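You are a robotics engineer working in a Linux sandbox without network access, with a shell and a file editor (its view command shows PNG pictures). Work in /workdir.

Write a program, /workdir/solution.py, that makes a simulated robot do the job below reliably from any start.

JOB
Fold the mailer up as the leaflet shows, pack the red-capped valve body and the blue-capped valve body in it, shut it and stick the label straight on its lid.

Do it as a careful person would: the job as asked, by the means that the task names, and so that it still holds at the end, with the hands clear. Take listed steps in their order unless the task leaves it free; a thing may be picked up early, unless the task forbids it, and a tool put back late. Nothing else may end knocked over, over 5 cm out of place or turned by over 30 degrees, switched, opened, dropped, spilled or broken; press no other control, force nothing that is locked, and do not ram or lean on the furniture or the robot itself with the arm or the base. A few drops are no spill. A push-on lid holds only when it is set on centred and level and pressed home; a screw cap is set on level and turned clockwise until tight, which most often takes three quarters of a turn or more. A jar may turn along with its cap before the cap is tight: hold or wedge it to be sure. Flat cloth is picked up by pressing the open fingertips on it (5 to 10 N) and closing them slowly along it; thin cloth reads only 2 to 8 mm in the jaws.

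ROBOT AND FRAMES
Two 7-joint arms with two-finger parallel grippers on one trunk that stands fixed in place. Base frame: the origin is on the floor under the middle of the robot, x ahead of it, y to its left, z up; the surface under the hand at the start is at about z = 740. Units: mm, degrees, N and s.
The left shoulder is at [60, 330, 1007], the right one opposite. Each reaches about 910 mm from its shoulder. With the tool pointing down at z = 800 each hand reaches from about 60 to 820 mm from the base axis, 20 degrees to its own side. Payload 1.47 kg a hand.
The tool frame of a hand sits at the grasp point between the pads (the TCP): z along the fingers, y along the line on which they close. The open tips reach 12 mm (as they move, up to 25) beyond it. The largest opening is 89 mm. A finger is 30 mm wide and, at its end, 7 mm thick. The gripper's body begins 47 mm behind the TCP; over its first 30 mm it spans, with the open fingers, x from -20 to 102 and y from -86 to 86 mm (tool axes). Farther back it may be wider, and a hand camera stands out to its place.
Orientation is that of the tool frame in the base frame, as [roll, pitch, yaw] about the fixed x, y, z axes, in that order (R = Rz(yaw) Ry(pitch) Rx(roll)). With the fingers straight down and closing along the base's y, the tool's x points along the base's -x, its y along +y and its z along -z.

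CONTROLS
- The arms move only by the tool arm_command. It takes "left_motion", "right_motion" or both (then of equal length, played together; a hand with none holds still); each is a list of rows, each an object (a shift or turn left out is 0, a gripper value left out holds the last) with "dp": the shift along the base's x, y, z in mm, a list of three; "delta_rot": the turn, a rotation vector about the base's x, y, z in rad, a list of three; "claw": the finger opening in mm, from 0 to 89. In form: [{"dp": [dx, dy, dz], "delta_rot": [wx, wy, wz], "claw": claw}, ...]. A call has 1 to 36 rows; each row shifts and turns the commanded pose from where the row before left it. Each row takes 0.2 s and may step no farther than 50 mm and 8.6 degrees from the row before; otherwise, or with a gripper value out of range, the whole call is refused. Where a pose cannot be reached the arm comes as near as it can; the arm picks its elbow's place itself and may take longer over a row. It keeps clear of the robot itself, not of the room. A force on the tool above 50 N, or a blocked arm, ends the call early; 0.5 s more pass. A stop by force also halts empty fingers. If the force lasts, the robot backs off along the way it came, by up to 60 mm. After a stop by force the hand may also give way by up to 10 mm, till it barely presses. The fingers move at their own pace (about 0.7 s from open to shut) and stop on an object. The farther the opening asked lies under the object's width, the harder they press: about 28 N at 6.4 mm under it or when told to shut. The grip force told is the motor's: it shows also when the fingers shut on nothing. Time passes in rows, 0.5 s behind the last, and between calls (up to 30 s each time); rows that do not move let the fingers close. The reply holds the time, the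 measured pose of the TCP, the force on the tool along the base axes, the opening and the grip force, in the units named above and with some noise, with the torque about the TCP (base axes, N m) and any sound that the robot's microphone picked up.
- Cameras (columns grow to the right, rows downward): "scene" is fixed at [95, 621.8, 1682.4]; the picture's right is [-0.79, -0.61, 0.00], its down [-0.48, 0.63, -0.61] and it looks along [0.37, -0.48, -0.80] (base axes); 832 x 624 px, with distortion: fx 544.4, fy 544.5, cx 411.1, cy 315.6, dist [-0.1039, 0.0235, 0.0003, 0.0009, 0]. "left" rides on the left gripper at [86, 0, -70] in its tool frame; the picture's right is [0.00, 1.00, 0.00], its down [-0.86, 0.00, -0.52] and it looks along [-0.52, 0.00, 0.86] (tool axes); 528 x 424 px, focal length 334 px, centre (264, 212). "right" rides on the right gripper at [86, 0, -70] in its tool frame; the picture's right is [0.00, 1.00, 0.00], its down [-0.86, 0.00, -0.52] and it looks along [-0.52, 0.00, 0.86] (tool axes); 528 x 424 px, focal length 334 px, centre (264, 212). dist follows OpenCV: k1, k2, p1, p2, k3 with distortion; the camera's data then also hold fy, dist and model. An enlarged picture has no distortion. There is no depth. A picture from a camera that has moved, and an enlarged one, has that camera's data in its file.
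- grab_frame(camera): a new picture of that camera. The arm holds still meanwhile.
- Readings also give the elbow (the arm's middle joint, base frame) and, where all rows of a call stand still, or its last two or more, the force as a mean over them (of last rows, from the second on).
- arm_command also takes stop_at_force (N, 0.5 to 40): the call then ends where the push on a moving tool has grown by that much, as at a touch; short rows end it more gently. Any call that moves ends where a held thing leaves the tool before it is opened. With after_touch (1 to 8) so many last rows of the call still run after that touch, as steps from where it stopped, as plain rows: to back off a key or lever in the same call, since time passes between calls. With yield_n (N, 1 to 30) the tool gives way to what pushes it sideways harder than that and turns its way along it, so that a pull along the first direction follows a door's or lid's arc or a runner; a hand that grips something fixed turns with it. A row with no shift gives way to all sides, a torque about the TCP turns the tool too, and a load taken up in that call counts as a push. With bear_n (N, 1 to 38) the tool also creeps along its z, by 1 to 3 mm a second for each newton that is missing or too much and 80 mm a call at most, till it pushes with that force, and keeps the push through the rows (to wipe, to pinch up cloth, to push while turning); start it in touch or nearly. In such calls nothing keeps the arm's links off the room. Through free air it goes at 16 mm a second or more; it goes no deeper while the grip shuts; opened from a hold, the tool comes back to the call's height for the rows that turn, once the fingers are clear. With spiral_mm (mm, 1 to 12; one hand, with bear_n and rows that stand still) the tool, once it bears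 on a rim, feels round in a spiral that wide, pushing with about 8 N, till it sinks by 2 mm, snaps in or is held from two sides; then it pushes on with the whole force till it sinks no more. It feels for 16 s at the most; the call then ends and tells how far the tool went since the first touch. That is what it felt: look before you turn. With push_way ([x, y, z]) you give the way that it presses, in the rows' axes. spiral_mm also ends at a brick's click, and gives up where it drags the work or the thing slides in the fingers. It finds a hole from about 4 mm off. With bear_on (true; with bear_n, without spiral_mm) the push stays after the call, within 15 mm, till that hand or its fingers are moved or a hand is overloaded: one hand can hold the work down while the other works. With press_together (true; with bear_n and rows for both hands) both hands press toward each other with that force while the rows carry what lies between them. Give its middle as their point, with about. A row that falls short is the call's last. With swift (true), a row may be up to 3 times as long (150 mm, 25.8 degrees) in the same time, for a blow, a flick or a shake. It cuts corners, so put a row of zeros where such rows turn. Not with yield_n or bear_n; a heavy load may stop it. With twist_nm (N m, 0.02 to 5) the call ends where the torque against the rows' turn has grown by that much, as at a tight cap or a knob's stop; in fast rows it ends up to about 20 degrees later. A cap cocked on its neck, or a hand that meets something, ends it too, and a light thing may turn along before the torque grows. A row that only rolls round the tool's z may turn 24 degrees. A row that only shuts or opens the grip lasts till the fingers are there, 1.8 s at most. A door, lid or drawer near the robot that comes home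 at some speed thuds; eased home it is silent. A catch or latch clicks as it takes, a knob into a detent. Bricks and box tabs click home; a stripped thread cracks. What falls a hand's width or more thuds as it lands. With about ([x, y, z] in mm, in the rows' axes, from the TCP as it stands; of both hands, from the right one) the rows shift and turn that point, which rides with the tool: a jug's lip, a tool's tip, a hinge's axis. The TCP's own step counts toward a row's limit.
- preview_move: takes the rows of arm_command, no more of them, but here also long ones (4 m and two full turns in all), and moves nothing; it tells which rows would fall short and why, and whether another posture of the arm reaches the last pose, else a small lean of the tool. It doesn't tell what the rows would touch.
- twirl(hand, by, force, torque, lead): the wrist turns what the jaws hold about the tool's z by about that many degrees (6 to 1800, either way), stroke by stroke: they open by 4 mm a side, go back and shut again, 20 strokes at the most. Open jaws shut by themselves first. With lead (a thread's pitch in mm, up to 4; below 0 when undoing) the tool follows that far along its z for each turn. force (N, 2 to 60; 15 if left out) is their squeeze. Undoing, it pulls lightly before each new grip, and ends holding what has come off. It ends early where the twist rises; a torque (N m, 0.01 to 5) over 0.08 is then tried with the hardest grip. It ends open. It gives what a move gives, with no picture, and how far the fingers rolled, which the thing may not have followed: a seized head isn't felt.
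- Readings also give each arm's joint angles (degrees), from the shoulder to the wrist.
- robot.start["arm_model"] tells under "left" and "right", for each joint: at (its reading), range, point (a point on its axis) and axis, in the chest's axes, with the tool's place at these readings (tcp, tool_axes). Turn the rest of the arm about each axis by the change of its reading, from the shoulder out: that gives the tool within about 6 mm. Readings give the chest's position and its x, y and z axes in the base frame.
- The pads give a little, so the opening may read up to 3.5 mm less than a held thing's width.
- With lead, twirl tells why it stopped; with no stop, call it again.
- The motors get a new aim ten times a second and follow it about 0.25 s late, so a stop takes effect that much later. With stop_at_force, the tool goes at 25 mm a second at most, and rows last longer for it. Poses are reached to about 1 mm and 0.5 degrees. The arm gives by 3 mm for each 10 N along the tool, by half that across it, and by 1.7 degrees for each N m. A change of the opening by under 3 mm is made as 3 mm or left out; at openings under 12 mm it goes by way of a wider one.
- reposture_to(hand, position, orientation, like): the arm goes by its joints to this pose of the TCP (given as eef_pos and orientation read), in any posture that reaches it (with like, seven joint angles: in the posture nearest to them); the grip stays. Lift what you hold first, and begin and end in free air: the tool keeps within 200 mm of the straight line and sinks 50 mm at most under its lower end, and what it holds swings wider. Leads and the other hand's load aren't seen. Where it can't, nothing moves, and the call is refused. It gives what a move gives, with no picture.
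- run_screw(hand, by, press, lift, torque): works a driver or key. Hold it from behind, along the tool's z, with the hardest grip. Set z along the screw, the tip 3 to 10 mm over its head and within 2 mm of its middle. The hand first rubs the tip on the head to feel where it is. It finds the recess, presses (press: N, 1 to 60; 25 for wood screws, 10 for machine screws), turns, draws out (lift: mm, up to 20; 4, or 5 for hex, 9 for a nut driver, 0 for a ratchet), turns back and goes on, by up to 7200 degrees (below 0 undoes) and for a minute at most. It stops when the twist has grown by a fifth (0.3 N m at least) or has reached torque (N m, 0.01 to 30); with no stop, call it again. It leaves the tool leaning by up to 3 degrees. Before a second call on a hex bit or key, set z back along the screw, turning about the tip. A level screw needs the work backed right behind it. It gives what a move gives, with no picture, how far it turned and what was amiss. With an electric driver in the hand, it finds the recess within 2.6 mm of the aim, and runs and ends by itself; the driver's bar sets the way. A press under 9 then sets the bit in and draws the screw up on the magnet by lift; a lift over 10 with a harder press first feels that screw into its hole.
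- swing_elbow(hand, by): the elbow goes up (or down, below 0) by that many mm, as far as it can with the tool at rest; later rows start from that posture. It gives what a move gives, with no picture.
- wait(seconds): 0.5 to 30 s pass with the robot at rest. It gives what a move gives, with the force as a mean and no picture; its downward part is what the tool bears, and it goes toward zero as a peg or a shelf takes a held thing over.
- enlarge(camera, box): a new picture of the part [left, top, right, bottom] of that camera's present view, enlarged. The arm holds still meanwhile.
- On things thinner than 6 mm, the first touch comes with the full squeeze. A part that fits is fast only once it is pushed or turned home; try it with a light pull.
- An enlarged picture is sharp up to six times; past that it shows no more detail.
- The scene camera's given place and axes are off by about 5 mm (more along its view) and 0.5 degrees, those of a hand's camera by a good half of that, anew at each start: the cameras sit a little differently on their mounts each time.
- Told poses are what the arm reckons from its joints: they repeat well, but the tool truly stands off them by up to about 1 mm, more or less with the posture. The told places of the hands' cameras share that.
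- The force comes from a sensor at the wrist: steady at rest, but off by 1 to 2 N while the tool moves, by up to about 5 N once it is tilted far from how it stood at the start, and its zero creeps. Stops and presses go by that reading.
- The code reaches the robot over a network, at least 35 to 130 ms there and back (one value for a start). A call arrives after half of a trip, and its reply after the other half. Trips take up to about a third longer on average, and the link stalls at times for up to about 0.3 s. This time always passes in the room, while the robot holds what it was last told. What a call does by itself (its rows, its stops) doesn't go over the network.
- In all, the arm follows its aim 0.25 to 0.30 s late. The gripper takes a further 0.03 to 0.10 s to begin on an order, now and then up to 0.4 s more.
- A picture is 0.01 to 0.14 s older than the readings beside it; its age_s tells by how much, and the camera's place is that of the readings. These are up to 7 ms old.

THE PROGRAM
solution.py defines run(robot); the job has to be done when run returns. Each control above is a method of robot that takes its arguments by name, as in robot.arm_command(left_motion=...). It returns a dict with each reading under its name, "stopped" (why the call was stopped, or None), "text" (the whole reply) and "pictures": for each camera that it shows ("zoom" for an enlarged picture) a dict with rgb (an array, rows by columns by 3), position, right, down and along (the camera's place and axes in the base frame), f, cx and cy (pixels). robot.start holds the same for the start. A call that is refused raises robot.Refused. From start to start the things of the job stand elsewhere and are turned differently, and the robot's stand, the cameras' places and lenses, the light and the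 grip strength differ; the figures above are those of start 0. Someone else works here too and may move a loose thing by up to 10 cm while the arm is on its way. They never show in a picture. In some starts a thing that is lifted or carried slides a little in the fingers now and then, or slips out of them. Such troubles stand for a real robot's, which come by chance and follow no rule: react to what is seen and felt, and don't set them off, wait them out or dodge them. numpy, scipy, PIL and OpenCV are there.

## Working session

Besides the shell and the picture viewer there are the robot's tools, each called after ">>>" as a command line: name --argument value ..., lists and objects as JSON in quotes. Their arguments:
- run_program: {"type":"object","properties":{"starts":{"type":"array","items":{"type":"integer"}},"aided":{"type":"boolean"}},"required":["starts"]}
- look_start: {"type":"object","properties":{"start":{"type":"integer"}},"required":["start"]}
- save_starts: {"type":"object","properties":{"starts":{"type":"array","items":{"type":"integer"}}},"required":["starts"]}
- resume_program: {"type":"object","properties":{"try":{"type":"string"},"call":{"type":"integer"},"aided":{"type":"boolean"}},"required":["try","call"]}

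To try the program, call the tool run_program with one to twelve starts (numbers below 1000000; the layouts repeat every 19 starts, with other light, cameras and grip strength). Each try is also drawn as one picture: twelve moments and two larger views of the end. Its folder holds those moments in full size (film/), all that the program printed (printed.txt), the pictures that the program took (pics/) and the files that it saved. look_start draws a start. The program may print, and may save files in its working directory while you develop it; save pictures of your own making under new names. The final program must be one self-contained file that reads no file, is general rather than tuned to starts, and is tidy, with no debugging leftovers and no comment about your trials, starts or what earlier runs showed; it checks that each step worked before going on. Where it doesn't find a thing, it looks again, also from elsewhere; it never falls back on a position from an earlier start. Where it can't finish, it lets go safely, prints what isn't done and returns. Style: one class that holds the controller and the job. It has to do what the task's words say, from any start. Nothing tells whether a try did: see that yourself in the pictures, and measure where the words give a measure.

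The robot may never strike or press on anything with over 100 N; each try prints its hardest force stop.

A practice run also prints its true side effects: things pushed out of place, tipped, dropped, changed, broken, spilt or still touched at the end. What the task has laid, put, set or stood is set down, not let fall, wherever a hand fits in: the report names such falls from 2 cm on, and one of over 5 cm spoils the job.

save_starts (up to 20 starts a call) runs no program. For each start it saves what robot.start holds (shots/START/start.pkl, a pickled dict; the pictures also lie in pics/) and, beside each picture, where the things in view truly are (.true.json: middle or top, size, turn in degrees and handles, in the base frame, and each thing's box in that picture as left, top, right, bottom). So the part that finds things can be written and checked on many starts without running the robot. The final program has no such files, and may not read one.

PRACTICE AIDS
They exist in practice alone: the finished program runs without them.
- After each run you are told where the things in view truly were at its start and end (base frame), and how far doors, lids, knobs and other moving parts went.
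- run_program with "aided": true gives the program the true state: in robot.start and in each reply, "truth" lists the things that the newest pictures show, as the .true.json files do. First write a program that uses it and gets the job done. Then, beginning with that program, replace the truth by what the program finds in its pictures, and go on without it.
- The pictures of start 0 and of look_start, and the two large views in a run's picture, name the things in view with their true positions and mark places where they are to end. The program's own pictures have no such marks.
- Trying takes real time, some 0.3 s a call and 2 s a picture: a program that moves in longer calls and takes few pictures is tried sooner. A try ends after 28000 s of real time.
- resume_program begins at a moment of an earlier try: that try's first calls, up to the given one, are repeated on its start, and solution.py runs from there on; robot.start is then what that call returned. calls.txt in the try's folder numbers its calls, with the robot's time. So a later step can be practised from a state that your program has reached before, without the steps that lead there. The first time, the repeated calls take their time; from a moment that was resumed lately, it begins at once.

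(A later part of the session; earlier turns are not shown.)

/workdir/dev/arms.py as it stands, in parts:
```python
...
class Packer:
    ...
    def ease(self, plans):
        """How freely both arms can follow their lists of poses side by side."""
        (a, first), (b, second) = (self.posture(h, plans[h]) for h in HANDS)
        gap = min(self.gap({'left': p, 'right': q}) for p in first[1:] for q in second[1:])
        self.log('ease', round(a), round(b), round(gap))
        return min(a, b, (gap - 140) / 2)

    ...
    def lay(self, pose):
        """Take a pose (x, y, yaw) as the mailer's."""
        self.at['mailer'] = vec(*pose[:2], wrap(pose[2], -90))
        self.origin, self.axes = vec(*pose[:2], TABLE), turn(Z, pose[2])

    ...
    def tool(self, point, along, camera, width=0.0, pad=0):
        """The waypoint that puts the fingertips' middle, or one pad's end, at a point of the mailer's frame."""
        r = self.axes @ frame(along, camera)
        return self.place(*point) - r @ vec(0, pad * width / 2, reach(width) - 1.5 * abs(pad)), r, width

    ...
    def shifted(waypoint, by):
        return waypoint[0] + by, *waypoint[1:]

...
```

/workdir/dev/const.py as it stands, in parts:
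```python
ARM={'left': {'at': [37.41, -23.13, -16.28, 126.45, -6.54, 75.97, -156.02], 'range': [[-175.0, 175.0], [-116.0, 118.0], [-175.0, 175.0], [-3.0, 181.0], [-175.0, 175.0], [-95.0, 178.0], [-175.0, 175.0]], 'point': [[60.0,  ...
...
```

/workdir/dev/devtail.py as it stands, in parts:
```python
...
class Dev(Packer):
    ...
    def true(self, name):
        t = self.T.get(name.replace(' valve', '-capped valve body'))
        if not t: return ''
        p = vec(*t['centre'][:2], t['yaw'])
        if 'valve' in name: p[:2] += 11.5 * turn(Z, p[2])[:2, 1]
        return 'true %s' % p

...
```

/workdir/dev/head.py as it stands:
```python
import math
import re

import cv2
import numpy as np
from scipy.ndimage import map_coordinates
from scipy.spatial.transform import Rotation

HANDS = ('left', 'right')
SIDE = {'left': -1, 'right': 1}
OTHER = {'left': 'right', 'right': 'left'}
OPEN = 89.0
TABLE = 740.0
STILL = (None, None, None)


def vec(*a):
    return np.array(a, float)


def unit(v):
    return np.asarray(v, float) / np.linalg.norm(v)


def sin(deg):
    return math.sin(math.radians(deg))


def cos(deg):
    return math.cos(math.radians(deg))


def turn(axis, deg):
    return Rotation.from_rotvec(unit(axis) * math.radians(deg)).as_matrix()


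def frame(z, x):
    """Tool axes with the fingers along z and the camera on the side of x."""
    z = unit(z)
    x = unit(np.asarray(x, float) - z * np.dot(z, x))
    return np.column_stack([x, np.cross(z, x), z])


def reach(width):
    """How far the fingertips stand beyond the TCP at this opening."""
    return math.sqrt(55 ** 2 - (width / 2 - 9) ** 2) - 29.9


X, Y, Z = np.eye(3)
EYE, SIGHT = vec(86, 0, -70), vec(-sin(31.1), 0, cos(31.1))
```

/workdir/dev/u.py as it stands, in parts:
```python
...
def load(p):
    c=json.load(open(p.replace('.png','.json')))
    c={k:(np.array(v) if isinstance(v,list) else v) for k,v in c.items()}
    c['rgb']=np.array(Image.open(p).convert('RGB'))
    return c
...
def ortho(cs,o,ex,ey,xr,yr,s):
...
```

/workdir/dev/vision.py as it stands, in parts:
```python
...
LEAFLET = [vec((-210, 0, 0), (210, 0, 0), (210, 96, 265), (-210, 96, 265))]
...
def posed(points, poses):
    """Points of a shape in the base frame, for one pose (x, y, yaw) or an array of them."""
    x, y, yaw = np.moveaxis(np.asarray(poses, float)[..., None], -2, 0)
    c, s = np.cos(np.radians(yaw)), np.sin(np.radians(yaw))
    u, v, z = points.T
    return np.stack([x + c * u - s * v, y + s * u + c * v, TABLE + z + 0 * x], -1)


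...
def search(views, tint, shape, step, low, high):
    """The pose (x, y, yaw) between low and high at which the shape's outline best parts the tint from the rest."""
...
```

View /workdir/runs/060_start0/film.png

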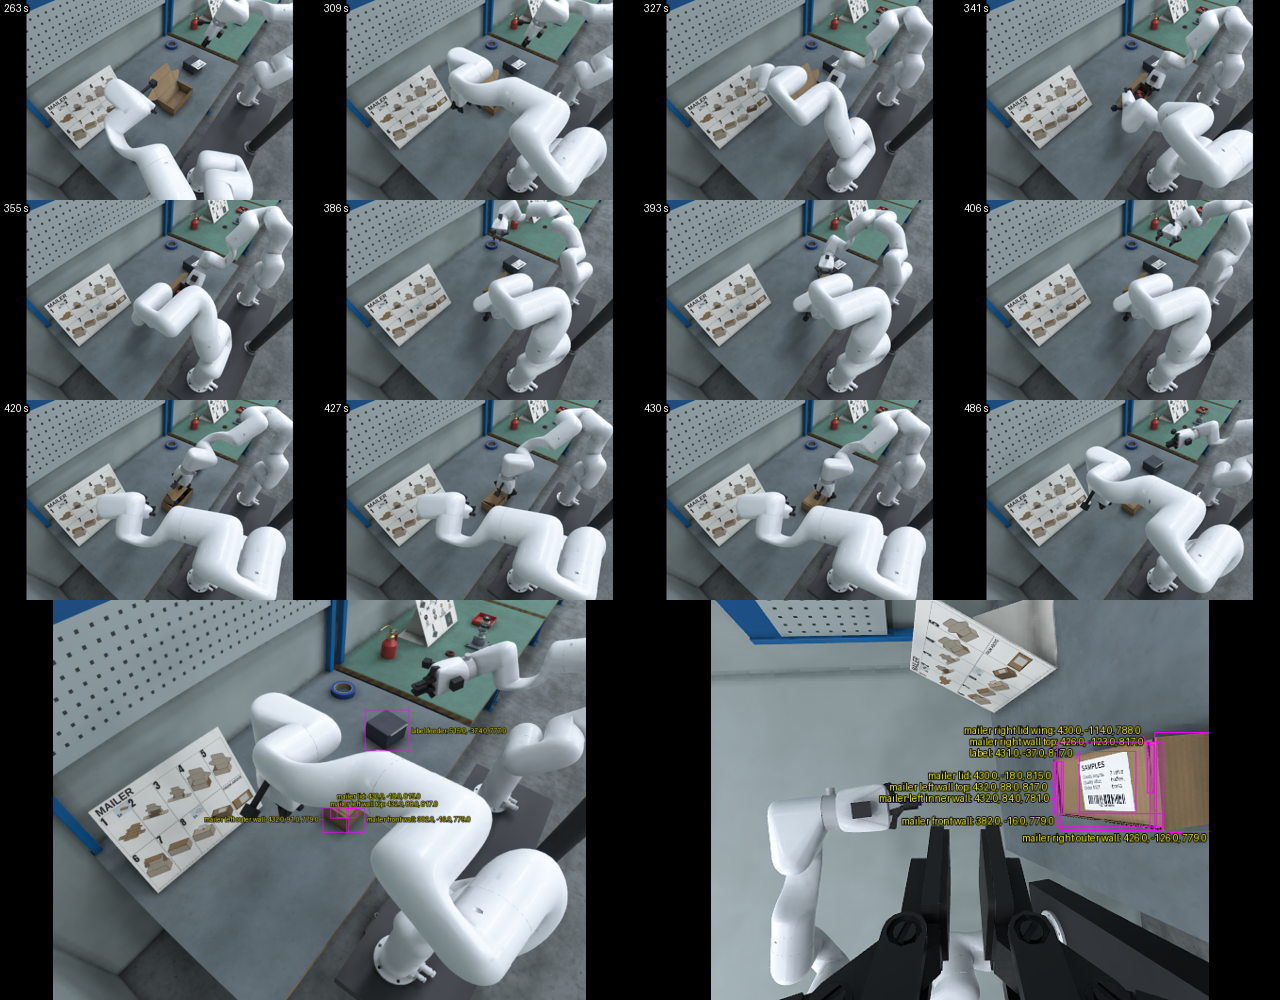

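```bash
cd /workdir; cat dev/vt.py dev/g dev/u.py; ls runs/060_start0/film runs/061_start1 runs/061_start1/pics runs/062_start13
```

```text
import pickle,time,sys
exec(open('/workdir/dev/head.py').read()+open('/workdir/dev/vision.py').read())
np.set_printoptions(precision=1,suppress=True,linewidth=170)
def prep(p,bench=None):
    rgb=p['rgb']
    if bench is None:
        l=np.log(rgb.reshape(-1,3)[::7]+8.); l=l[(l.mean(1)>np.percentile(l.mean(1),25))]; a=l[:,0]-l[:,2]
        bench=np.median(l[a<np.percentile(a,50)],0).astype('f4')
    return dict(tints(rgb,bench),bench=bench,rgb=rgb,position=vec(*p['position']),axes=np.column_stack([p['right'],p['down'],p['along']]),f=p['f'],centre=vec(p['cx'],p['cy']))
def draw(v,shape,pose,error=np.zeros(6),im=None,k=2):
    if im is None: im=cv2.resize(v['rgb'][...,::-1].copy(),None,fx=k,fy=k)
    for f in shape: cv2.polylines(im,[np.rint(16*(k*(project(v,posed(f,pose),error)+.5)-.5)).astype('i4')],True,(0,255,0),1,cv2.LINE_AA,4)
    return im
#!/bin/bash
PYTHONPATH=/workdir/dev:$PYTHONPATH python3 "$@"
import json,glob,numpy as np,cv2,os
from PIL import Image
def load(p):
    c=json.load(open(p.replace('.png','.json')))
    c={k:(np.array(v) if isinstance(v,list) else v) for k,v in c.items()}
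    c['rgb']=np.array(Image.open(p).convert('RGB'))
    return c
def proj(c,P):
    P=np.asarray(P,float)-c['position']
    z=P@c['along']; x=P@c['right']/z; y=P@c['down']/z
    if 'dist' in c:
        k1,k2,p1,p2,k3=c['dist']; r=x*x+y*y; g=1+k1*r+k2*r*r+k3*r**3
        x,y=x*g+2*p1*x*y+p2*(r+2*x*x), y*g+p1*(r+2*y*y)+2*p2*x*y
    return np.stack([c['f']*x+c['cx'],c.get('fy',c['f'])*y+c['cy']],-1),z
def ray(c,u,v):
    d=c['along']+c['right']*(u-c['cx'])/c['f']+c['down']*(v-c['cy'])/c['f']
    return d/np.linalg.norm(d)
def hit(c,u,v,z):
    d=ray(c,u,v); return c['position']+d*(z-c['position'][2])/d[2]
def ortho(cs,o,ex,ey,xr,yr,s):
    X,Y=np.meshgrid(np.arange(xr[0],xr[1],1/s),np.arange(yr[0],yr[1],1/s))
    P=np.asarray(o)+X[...,None]*np.asarray(ex)+Y[...,None]*np.asarray(ey)
    out=np.zeros(X.shape+(3,),np.uint8)
    for c in cs:
        uv,z=proj(c,P); h,w=c['rgb'].shape[:2]
        ok=(uv[...,0]>1)&(uv[...,0]<w-2)&(uv[...,1]>1)&(uv[...,1]<h-2)&(z>0)
        im=cv2.remap(c['rgb'],uv[...,0].astype('f4'),uv[...,1].astype('f4'),cv2.INTER_CUBIC)
        out[ok]=im[ok]
    return out
runs/060_start0/film:
00_263s.png
01_309s.png
02_327s.png
03_341s.png
04_355s.png
05_386s.png
06_393s.png
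07_406s.png
08_420s.png
09_427s.png
10_430s.png
11_486s.png

runs/061_start1:
calls.txt
film
film.png
pics
printed.txt
solution.py
views.pkl

runs/061_start1/pics:
000_left.json
000_left.png
000_right.json
000_right.png
000_scene.json
000_scene.png
005_left.json
005_left.png
009_right.json
009_right.png
012_left.json
012_left.png
017_left.json
017_left.png
022_left.json
022_left.png
027_left.json
027_left.png
031_right.json
031_right.png
036_right.json
036_right.png
041_right.json
041_right.png
045_right.json
045_right.png

runs/062_start13:
calls.txt
film
film.png
pics
printed.txt
solution.py
views.pkl
```

```bash
cd /workdir; cat > /tmp/l.py <<'E'
from vt import *
import u,glob
out=[]
for d in sorted(glob.glob('runs/06[12]_start*')):
    try: V=pickle.load(open(d+'/views.pkl','rb'))
    except Exception as e: print(d,e); continue
    at=V[-1]['at']
    if 'leaflet' not in at: print(d,'no leaflet'); continue
    P=posed(LEAFLET[0],at['leaflet']); ex=unit(P[1]-P[0]); ey=unit(P[0]-P[3])
    cs=[u.load(d+'/pics/000_scene.png')]
    cs+=[u.load(f) for f in sorted(glob.glob(d+'/pics/0[0-3]*_left.png'))[3:5]]
    ims=[u.ortho([c],P[3],ex,ey,(230,440),(140,290),1.6) for c in cs]
    out.append(np.hstack(ims)); print(d,at['leaflet'])
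cv2.imwrite('/tmp/m.png',np.vstack(out)[...,::-1])
E
dev/g /tmp/l.py
```

```text
Traceback (most recent call last):
  File "/tmp/l.py", line 7, in <module>
    at=V[-1]['at']
       ~~~~~^^^^^^
KeyError: 'at'
```

View /tmp/m.png

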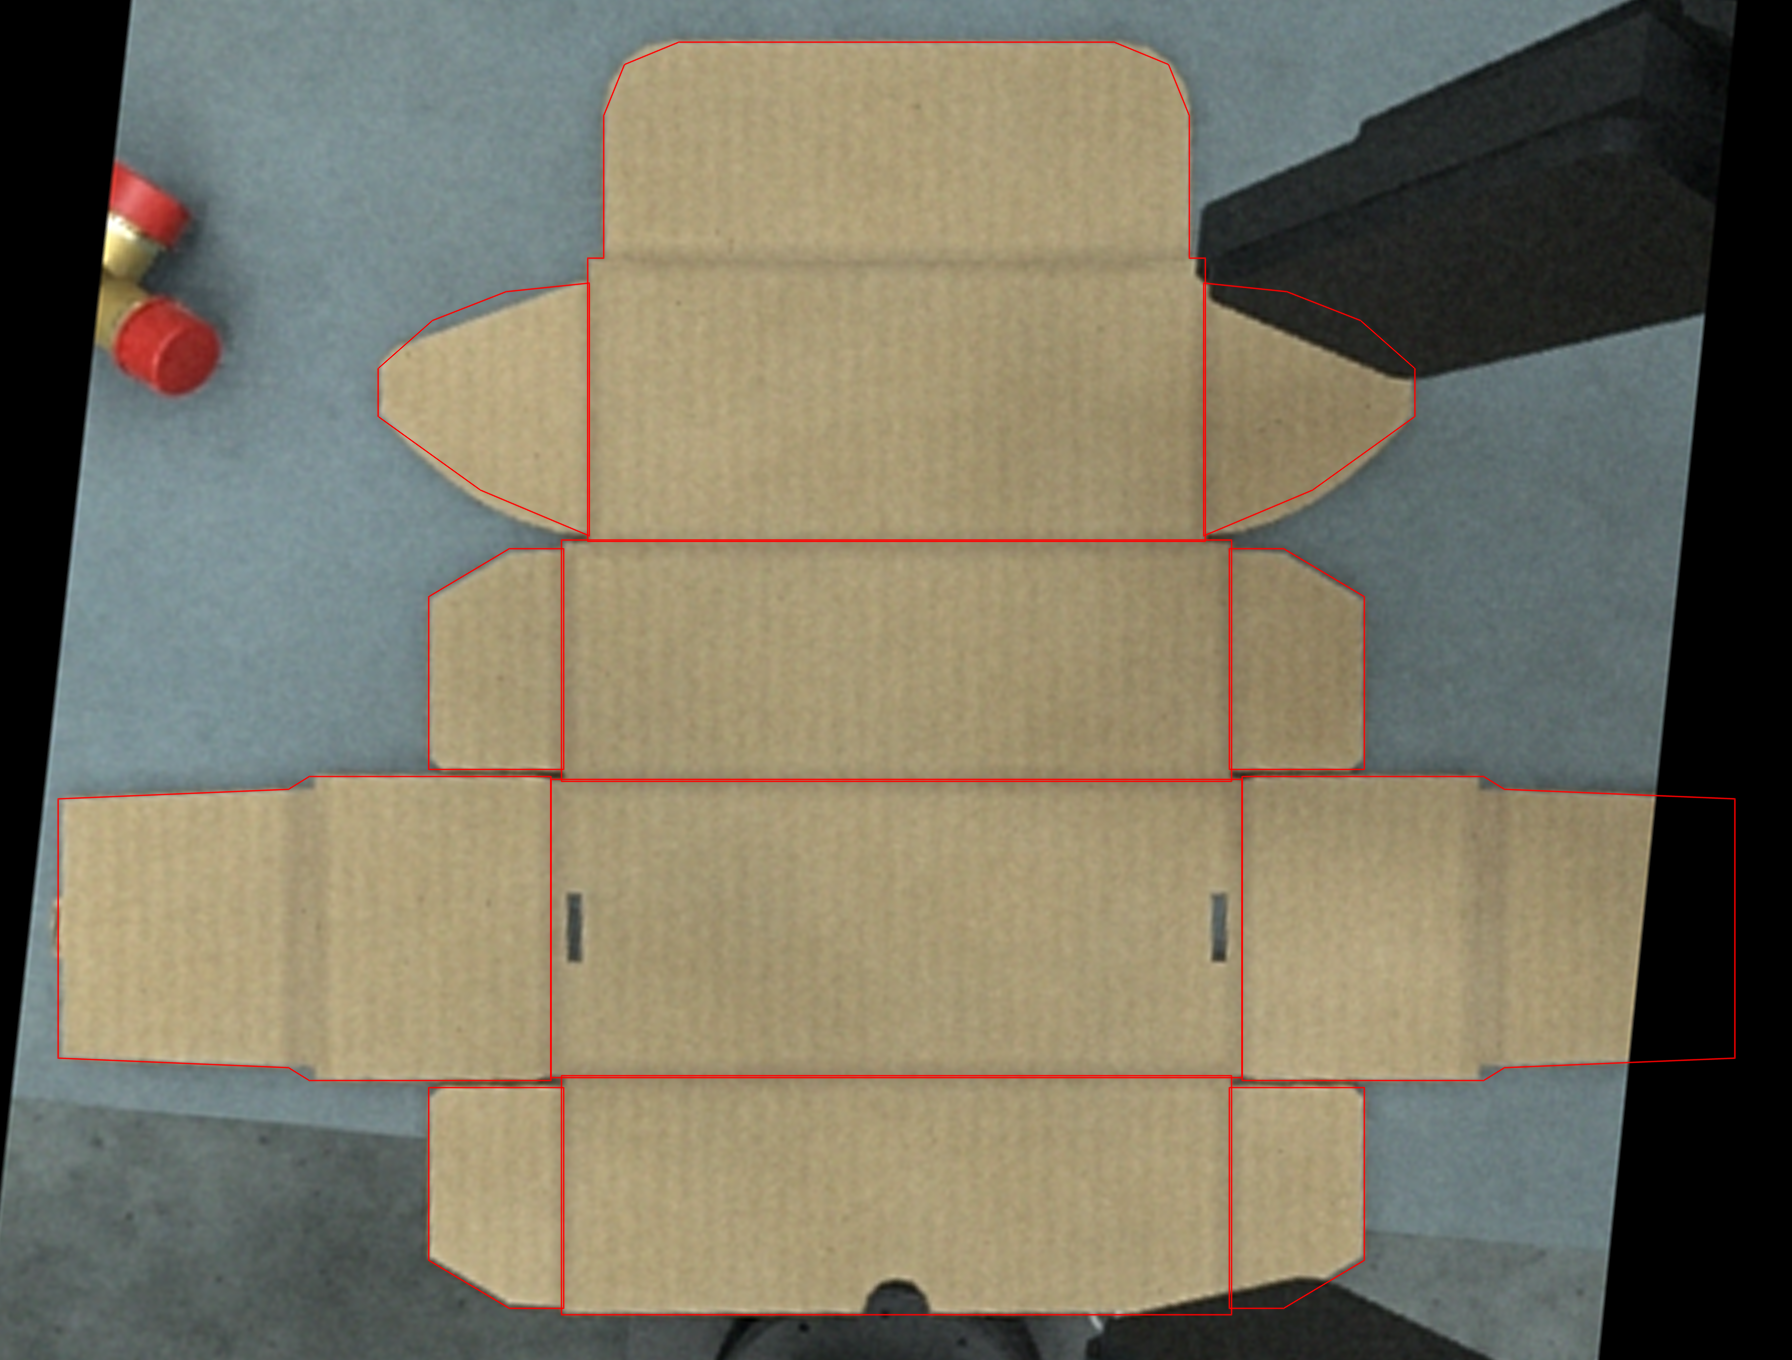

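```bash
cd /workdir; cat > /tmp/l.py <<'E'
from vt import *
import u,glob
out=[]
for d in sorted(glob.glob('runs/06[12]_start*')):
    m=re.search(r'spot leaflet \[(.*?)\]',open(d+'/printed.txt').read())
    if not m: print(d,'none'); continue
    pose=np.array(m[1].split(),float)
    P=posed(LEAFLET[0],pose); ex=unit(P[1]-P[0]); ey=unit(P[0]-P[3])
    cs=[u.load(d+'/pics/000_scene.png')]
    cs+=[u.load(f) for f in sorted(glob.glob(d+'/pics/0[0-3]*_left.png'))[4:5]]
    ims=[u.ortho([c],P[3],ex,ey,(300,440),(150,280),2) for c in cs]
    out.append(np.vstack(ims)); print(d,pose)
cv2.imwrite('/tmp/m.png',np.hstack(out)[...,::-1])
E
dev/g /tmp/l.py
```

```text
runs/061_start0 none
runs/061_start1 none
runs/061_start2 none
runs/061_start3 none
runs/062_start10 [ 774.4  394.  -106.9]
runs/062_start12 [845.3 326.9 -83.9]
runs/062_start13 [621.8 439.7 -84.5]
runs/062_start16 [676.7 389.5 -87.8]
```

View /tmp/m.png

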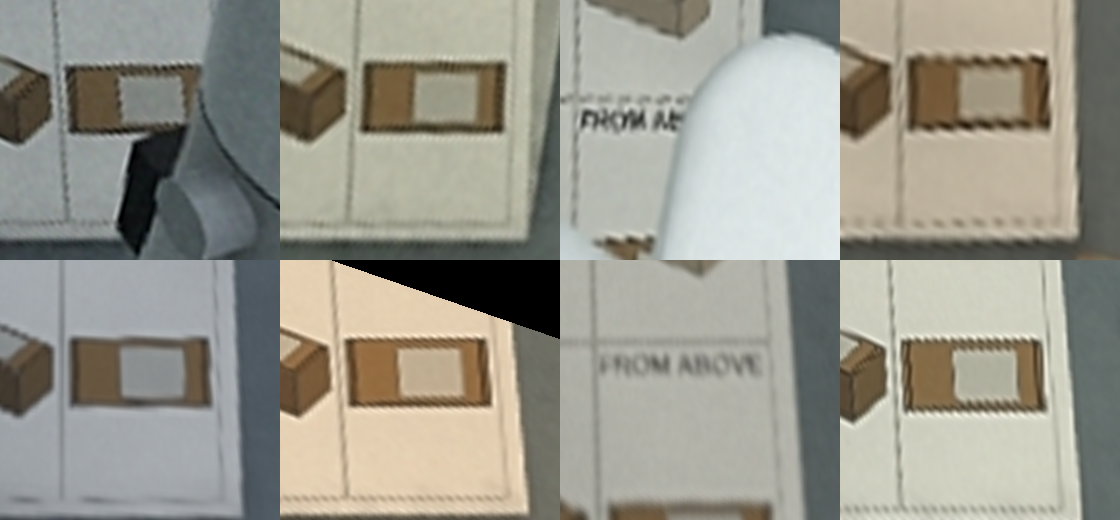

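```bash
cd /workdir; cat > dev/off.py <<'E'
"""offline stand-in: the class without a robot"""
import pickle,sys,json,glob
src=''.join(open('/workdir/dev/'+f).read() for f in('head.py','vision.py','arms.py','see.py','fold.py','lid.py','label.py','const.py'))
def MODEL(r): return ARM
exec(src)
np.set_printoptions(precision=0,suppress=True,linewidth=190)
S=pickle.load(open('/workdir/shots/0/start.pkl','rb'))
class Rb: start=S
class Off(Packer):
    def log(s,*a): s.last=a
b=Off(Rb)
def layout(n):
    T={}
    for f in glob.glob(f'/workdir/shots/{n}/pics/*.true.json'):
        for t in json.load(open(f))['things']: T[t['name']]=t
    return T
def P(t): return vec(*t['centre'][:2],t['yaw'])
E
cat > /tmp/a.py <<'E'
from off import *
def plans(hand,u,lean,cam):
    s=SIDE[hand]
    def pad(angle, radius, lean, width=44, off=1.5):
        point = u*s, -46.6 - radius * cos(angle) - off * sin(angle), 1.4 + radius * sin(angle) - off * cos(angle)
        return b.tool(point, (0, sin(lean), -cos(lean)), -s*cam*X, width, -s*cam)
    start=pad(0,85,4.5,44,-6)
    hold=b.tool((u*s,-2,14),(0,-sin(lean),-cos(lean)),Y,OPEN)
    return {hand:[b.shifted(start,160*Z),start,pad(35,62,46),pad(100,62,46)],OTHER[hand]:[b.shifted(hold,130*Z),hold]}
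for n in range(19):
    b.lay(P(layout(n)['mailer'])); o=[]
    for hand in HANDS:
        for u,lean,cam in((32,17,1),(32,27,1),(-32,27,1),(32,27,-1)):
            e=b.ease(plans(hand,u,lean,cam)); o.append('%4d%4d%4d'%b.last[1:])
    print('%2d'%n,'%-17s'%b.at['mailer'],' |'.join(o))
E
time dev/g /tmp/a.py
```

```text
 0 [433. -18. -91.]    23  22 132 |  23  22 155 |  23  22 138 |-157  22 155 |  22  23 134 |  22  23 156 |  22  23 148 |  22 -40 156
 1 [512.  -7. -84.]    23  22 106 |  23  19 120 |  23  22 110 |-653  19 120 |  22  23 134 |  18  23 156 |  22  23 146 |  18-885 156
 2 [ 375. -112. -126.]   20  22 163 |  20  22 195 |  23  22 188 |   7  22 195 |  22  21  89 |  22  21  96 |  22  22  88 |  22   4  96
 3 [ 357.   75. -110.] -317  22 169 |-317  22 196 |  10  22 196 |-322  22 196 |  22  23 112 |  22  23 135 |  22  22 129 |  22 -59 135
 4 [ 360.  -16. -103.]   18  22 156 |  18  22 184 |  23  22 179 | -56  22 184 |  22  23 127 |  22  23 148 |  22  23 141 |  22-219 148
 5 [356.  68. -89.]    11  22 148 |  11  22 176 |  23  22 167 |  -6  22 176 |  22  23 135 |  22  23 140 |  22  23 154 |  22-358 140
 6 [494. -72. -98.]    23  22 129 |  23  22 149 |  23  22 131 |-811  22 149 |  22  23 116 |  -5  23 134 |  18  23 121 |  -5 -70 134
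 7 [ 497.  -48. -102.]   23  22 137 |  23  22 161 |  23  22 152 |-937  22 161 |  22  23 104 |   7  23 116 |  20  23 105 |   7-275 116
 8 [ 550.  -41. -106.]   23  22 140 |  23  18 164 |  23  22 154 |  20  18 164 |  11  23  81 |-120  23  90 | -48  23  71 |-120-582  90
 9 [523. -67. -65.]    23  22  73 |  23  22  75 |  23  23  74 | -62  22  75 |  20  15 169 |   9  15 196 |  22  17 196 |   9  12 196
10 [394. 180. -95.]  -845  19 168 |-845   6 196 | -86  22 190 |-421   6 196 |  22  23 113 |  22  23 136 |  22  23 116 |  22 -68 136
11 [ 482.  -99. -107.]   23  22 139 |  23  22 163 |  23  22 155 |   2  22 163 |  17  23 100 | -82  23 113 |   8  23  98 | -82 -35 113
12 [552.   5. -50.]    22  23  56 |  22 -22  34 |  22 -47  14 | -51 -22  34 |  21  24 169 |  21  24 196 |  22  24 196 |  21  21 196
13 [ 360.  -38. -115.]   19  22 164 |  19  22 196 |  23  22 189 |-208  22 196 |  22  23 110 |  22  23 128 |  22  23 120 |  22 -19 128
14 [355. -22. -95.]    23  22 146 |  23  22 175 |  23  22 166 | -43  22 175 |  22  21 138 |  22  21 164 |  22  23 155 |  22-105 164
15 [ 418.  -15. -107.]   23  22 157 |  23  22 186 |  23  22 179 |-201  22 186 |  22  23 109 |  22  23 126 |  22  23 117 |  22-246 126
16 [ 519.   94. -187.]  -82  20 169 | -82  21 196 |-139  21 196 |  22  21 196 |  23-332  15 |  23-332  29 |  23-442  31 |  23-330  28
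17 [456. -32. -99.]    23  22 139 |  23  22 164 |  23  22 155 |-499  22 164 |  22  23 117 |  22  23 135 |  22  23 125 |  22 -68 135
18 [368. -31. -89.]    23  22 135 |  23  22 160 |  23  22 152 |-101  22 160 |  22  17 146 |  22  17 173 |  22  23 165 |  22 -17 173
real	0m30.571s
user	0m30.067s
sys	0m0.107s
```

```bash
cd /workdir; mkdir -p dev/v1; cp dev/*.py dev/v1/; grep -n -i "left the tool" -A3 runs/062_start13/printed.txt | cut -c1-200; cat runs/060_start0/printed.txt | cut -c1-150 | tail -32; grep -h "tuck\|latched\|sprung" runs/05[789]_start0/printed.txt | cut -c1-150
```

```text
25:65 stopped in row 6 (left hand): the held thing left the tool; the commanded pose is now the measured one
26-68 spot red valve [259.1 299.3 158.6] 0.93 true [258.7 298.3 158. ]
27-71 place front wall [360. 0. -117.2] room 43.0
28-71 route [359.8 40.3 -117.2] room 14.0
420 429,-17,741/-92/0 bw=91 fw=90 llw=92 l=16 rlw=92 tf=115
423 lid r [-0.5 -10. 123.9] F [-0.1 -0.5 4.7] w 36.3
423 429,-18,741/-92/0 bw=91 fw=90 llw=92 l=34 rlw=92 tf=118
424 in r [-0.3 -23.7 103.1] F [0.9 0.1 3.6] w 40.5
424 429,-18,741/-92/0 bw=91 fw=90 llw=92 l=52 rlw=92 tf=112
427 lid r [-0. -43.4 100. ] F [1.2 0.1 3.6] w 62.0
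427 429,-18,741/-92/0 bw=91 fw=89 llw=92 l=66 rlw=92 tf=107
428 lid r [-0.3 -47.8 79.2] F [0.3 -0.7 2.3] w 62.0
428 429,-18,741/-92/0 bw=91 fw=89 llw=92 l=87 rlw=92 tf=93
430 home r [-0.5 -44.4 72.2] F [2.7 1.9 7.6] w 63.1
430 429,-17,741/-92/0 bw=91 fw=89 llw=92 l=92 rlw=92 tf=88
437 shut 429,-17,741/-92/0 bw=91 fw=89 llw=92 l=92 tf=88
440 429,-17,741/-92/0 fw=89 llw=92 l=92 tf=88
440 travel right 24 [-20.5 -23.1 -36.9 145.5 61. 86.4 -35.5]
456 laid 429,-17,741/-92/0 bw=91 fw=89 llw=92 l=92 rlw=92 tf=88
456 [16. 1.3 89. ] -90.0 12 [818.0, 840.0]
456 l [-299.3 -36.2 302.2] F [-0.2 -1. -0.6] w 29.9
456 r [42. -26.1 94.1] F [0.2 -2.4 8.8] w 0.4
456 travel left 24 [43.4 5.9 -1.1 94.6 0.1 79.5 131.3]
464 pinned 429,-17,741/-92/0 bw=91 fw=90 llw=92 l=92 rlw=92 tf=88
464 [17. 1.3 88. ] -90.0 23 [817.0, 840.0]
464 l [-3.7 6.3 80.8] F [-2.5 -2.8 7.8] w 0.0
464 r [42.1 -25.8 93.8] F [0.3 -1.3 7.4] w 0.4
467 out 429,-17,741/-92/0 bw=90 fw=90 llw=92 l=92 rlw=92 tf=88
467 [19. 1.3 77. ] -90.0 2 [815.0, 820.0]
467 l [-3.6 6.2 76.9] F [-1.5 -2.4 7.3] w 0.0
467 r [83. -49.6 105. ] F [0.4 -0.1 -0.3] w 12.1
475 l [21.6 1. 76.5] F [-2.7 -2.8 8.1] w 0.0
478 l [51.7 2.1 76.6] F [-1.1 -0.9 6.6] w 0.0
482 l [-16.3 1.2 76.3] F [-1.2 -1.9 7.3] w 0.0
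486 429,-18,741/-92/0 llw=92 l=92 rlw=92
486 {'name': 'label', 'centre': [431.0, -37.0, 817.0], 'size': [100.0, 70.0, 0.0], 'yaw': -90.0, 'tilt': 2, 'foot_top_z': [815.0, 819.0]} [20. 1.3 77.
186 sprung 431,-21,742/-91/0 bw=59 fw=89 liw=19 lwt=55 rbe=76 row=18
246 sprung 478,-13,747/-98/7 bw=61 fw=35 lbe=93 liw=54 low=68 lwt=63 rwt=-1
237 sprung 431,-20,742/-91/0 bw=61 fw=90 liw=99 riw=18 rwt=56
```

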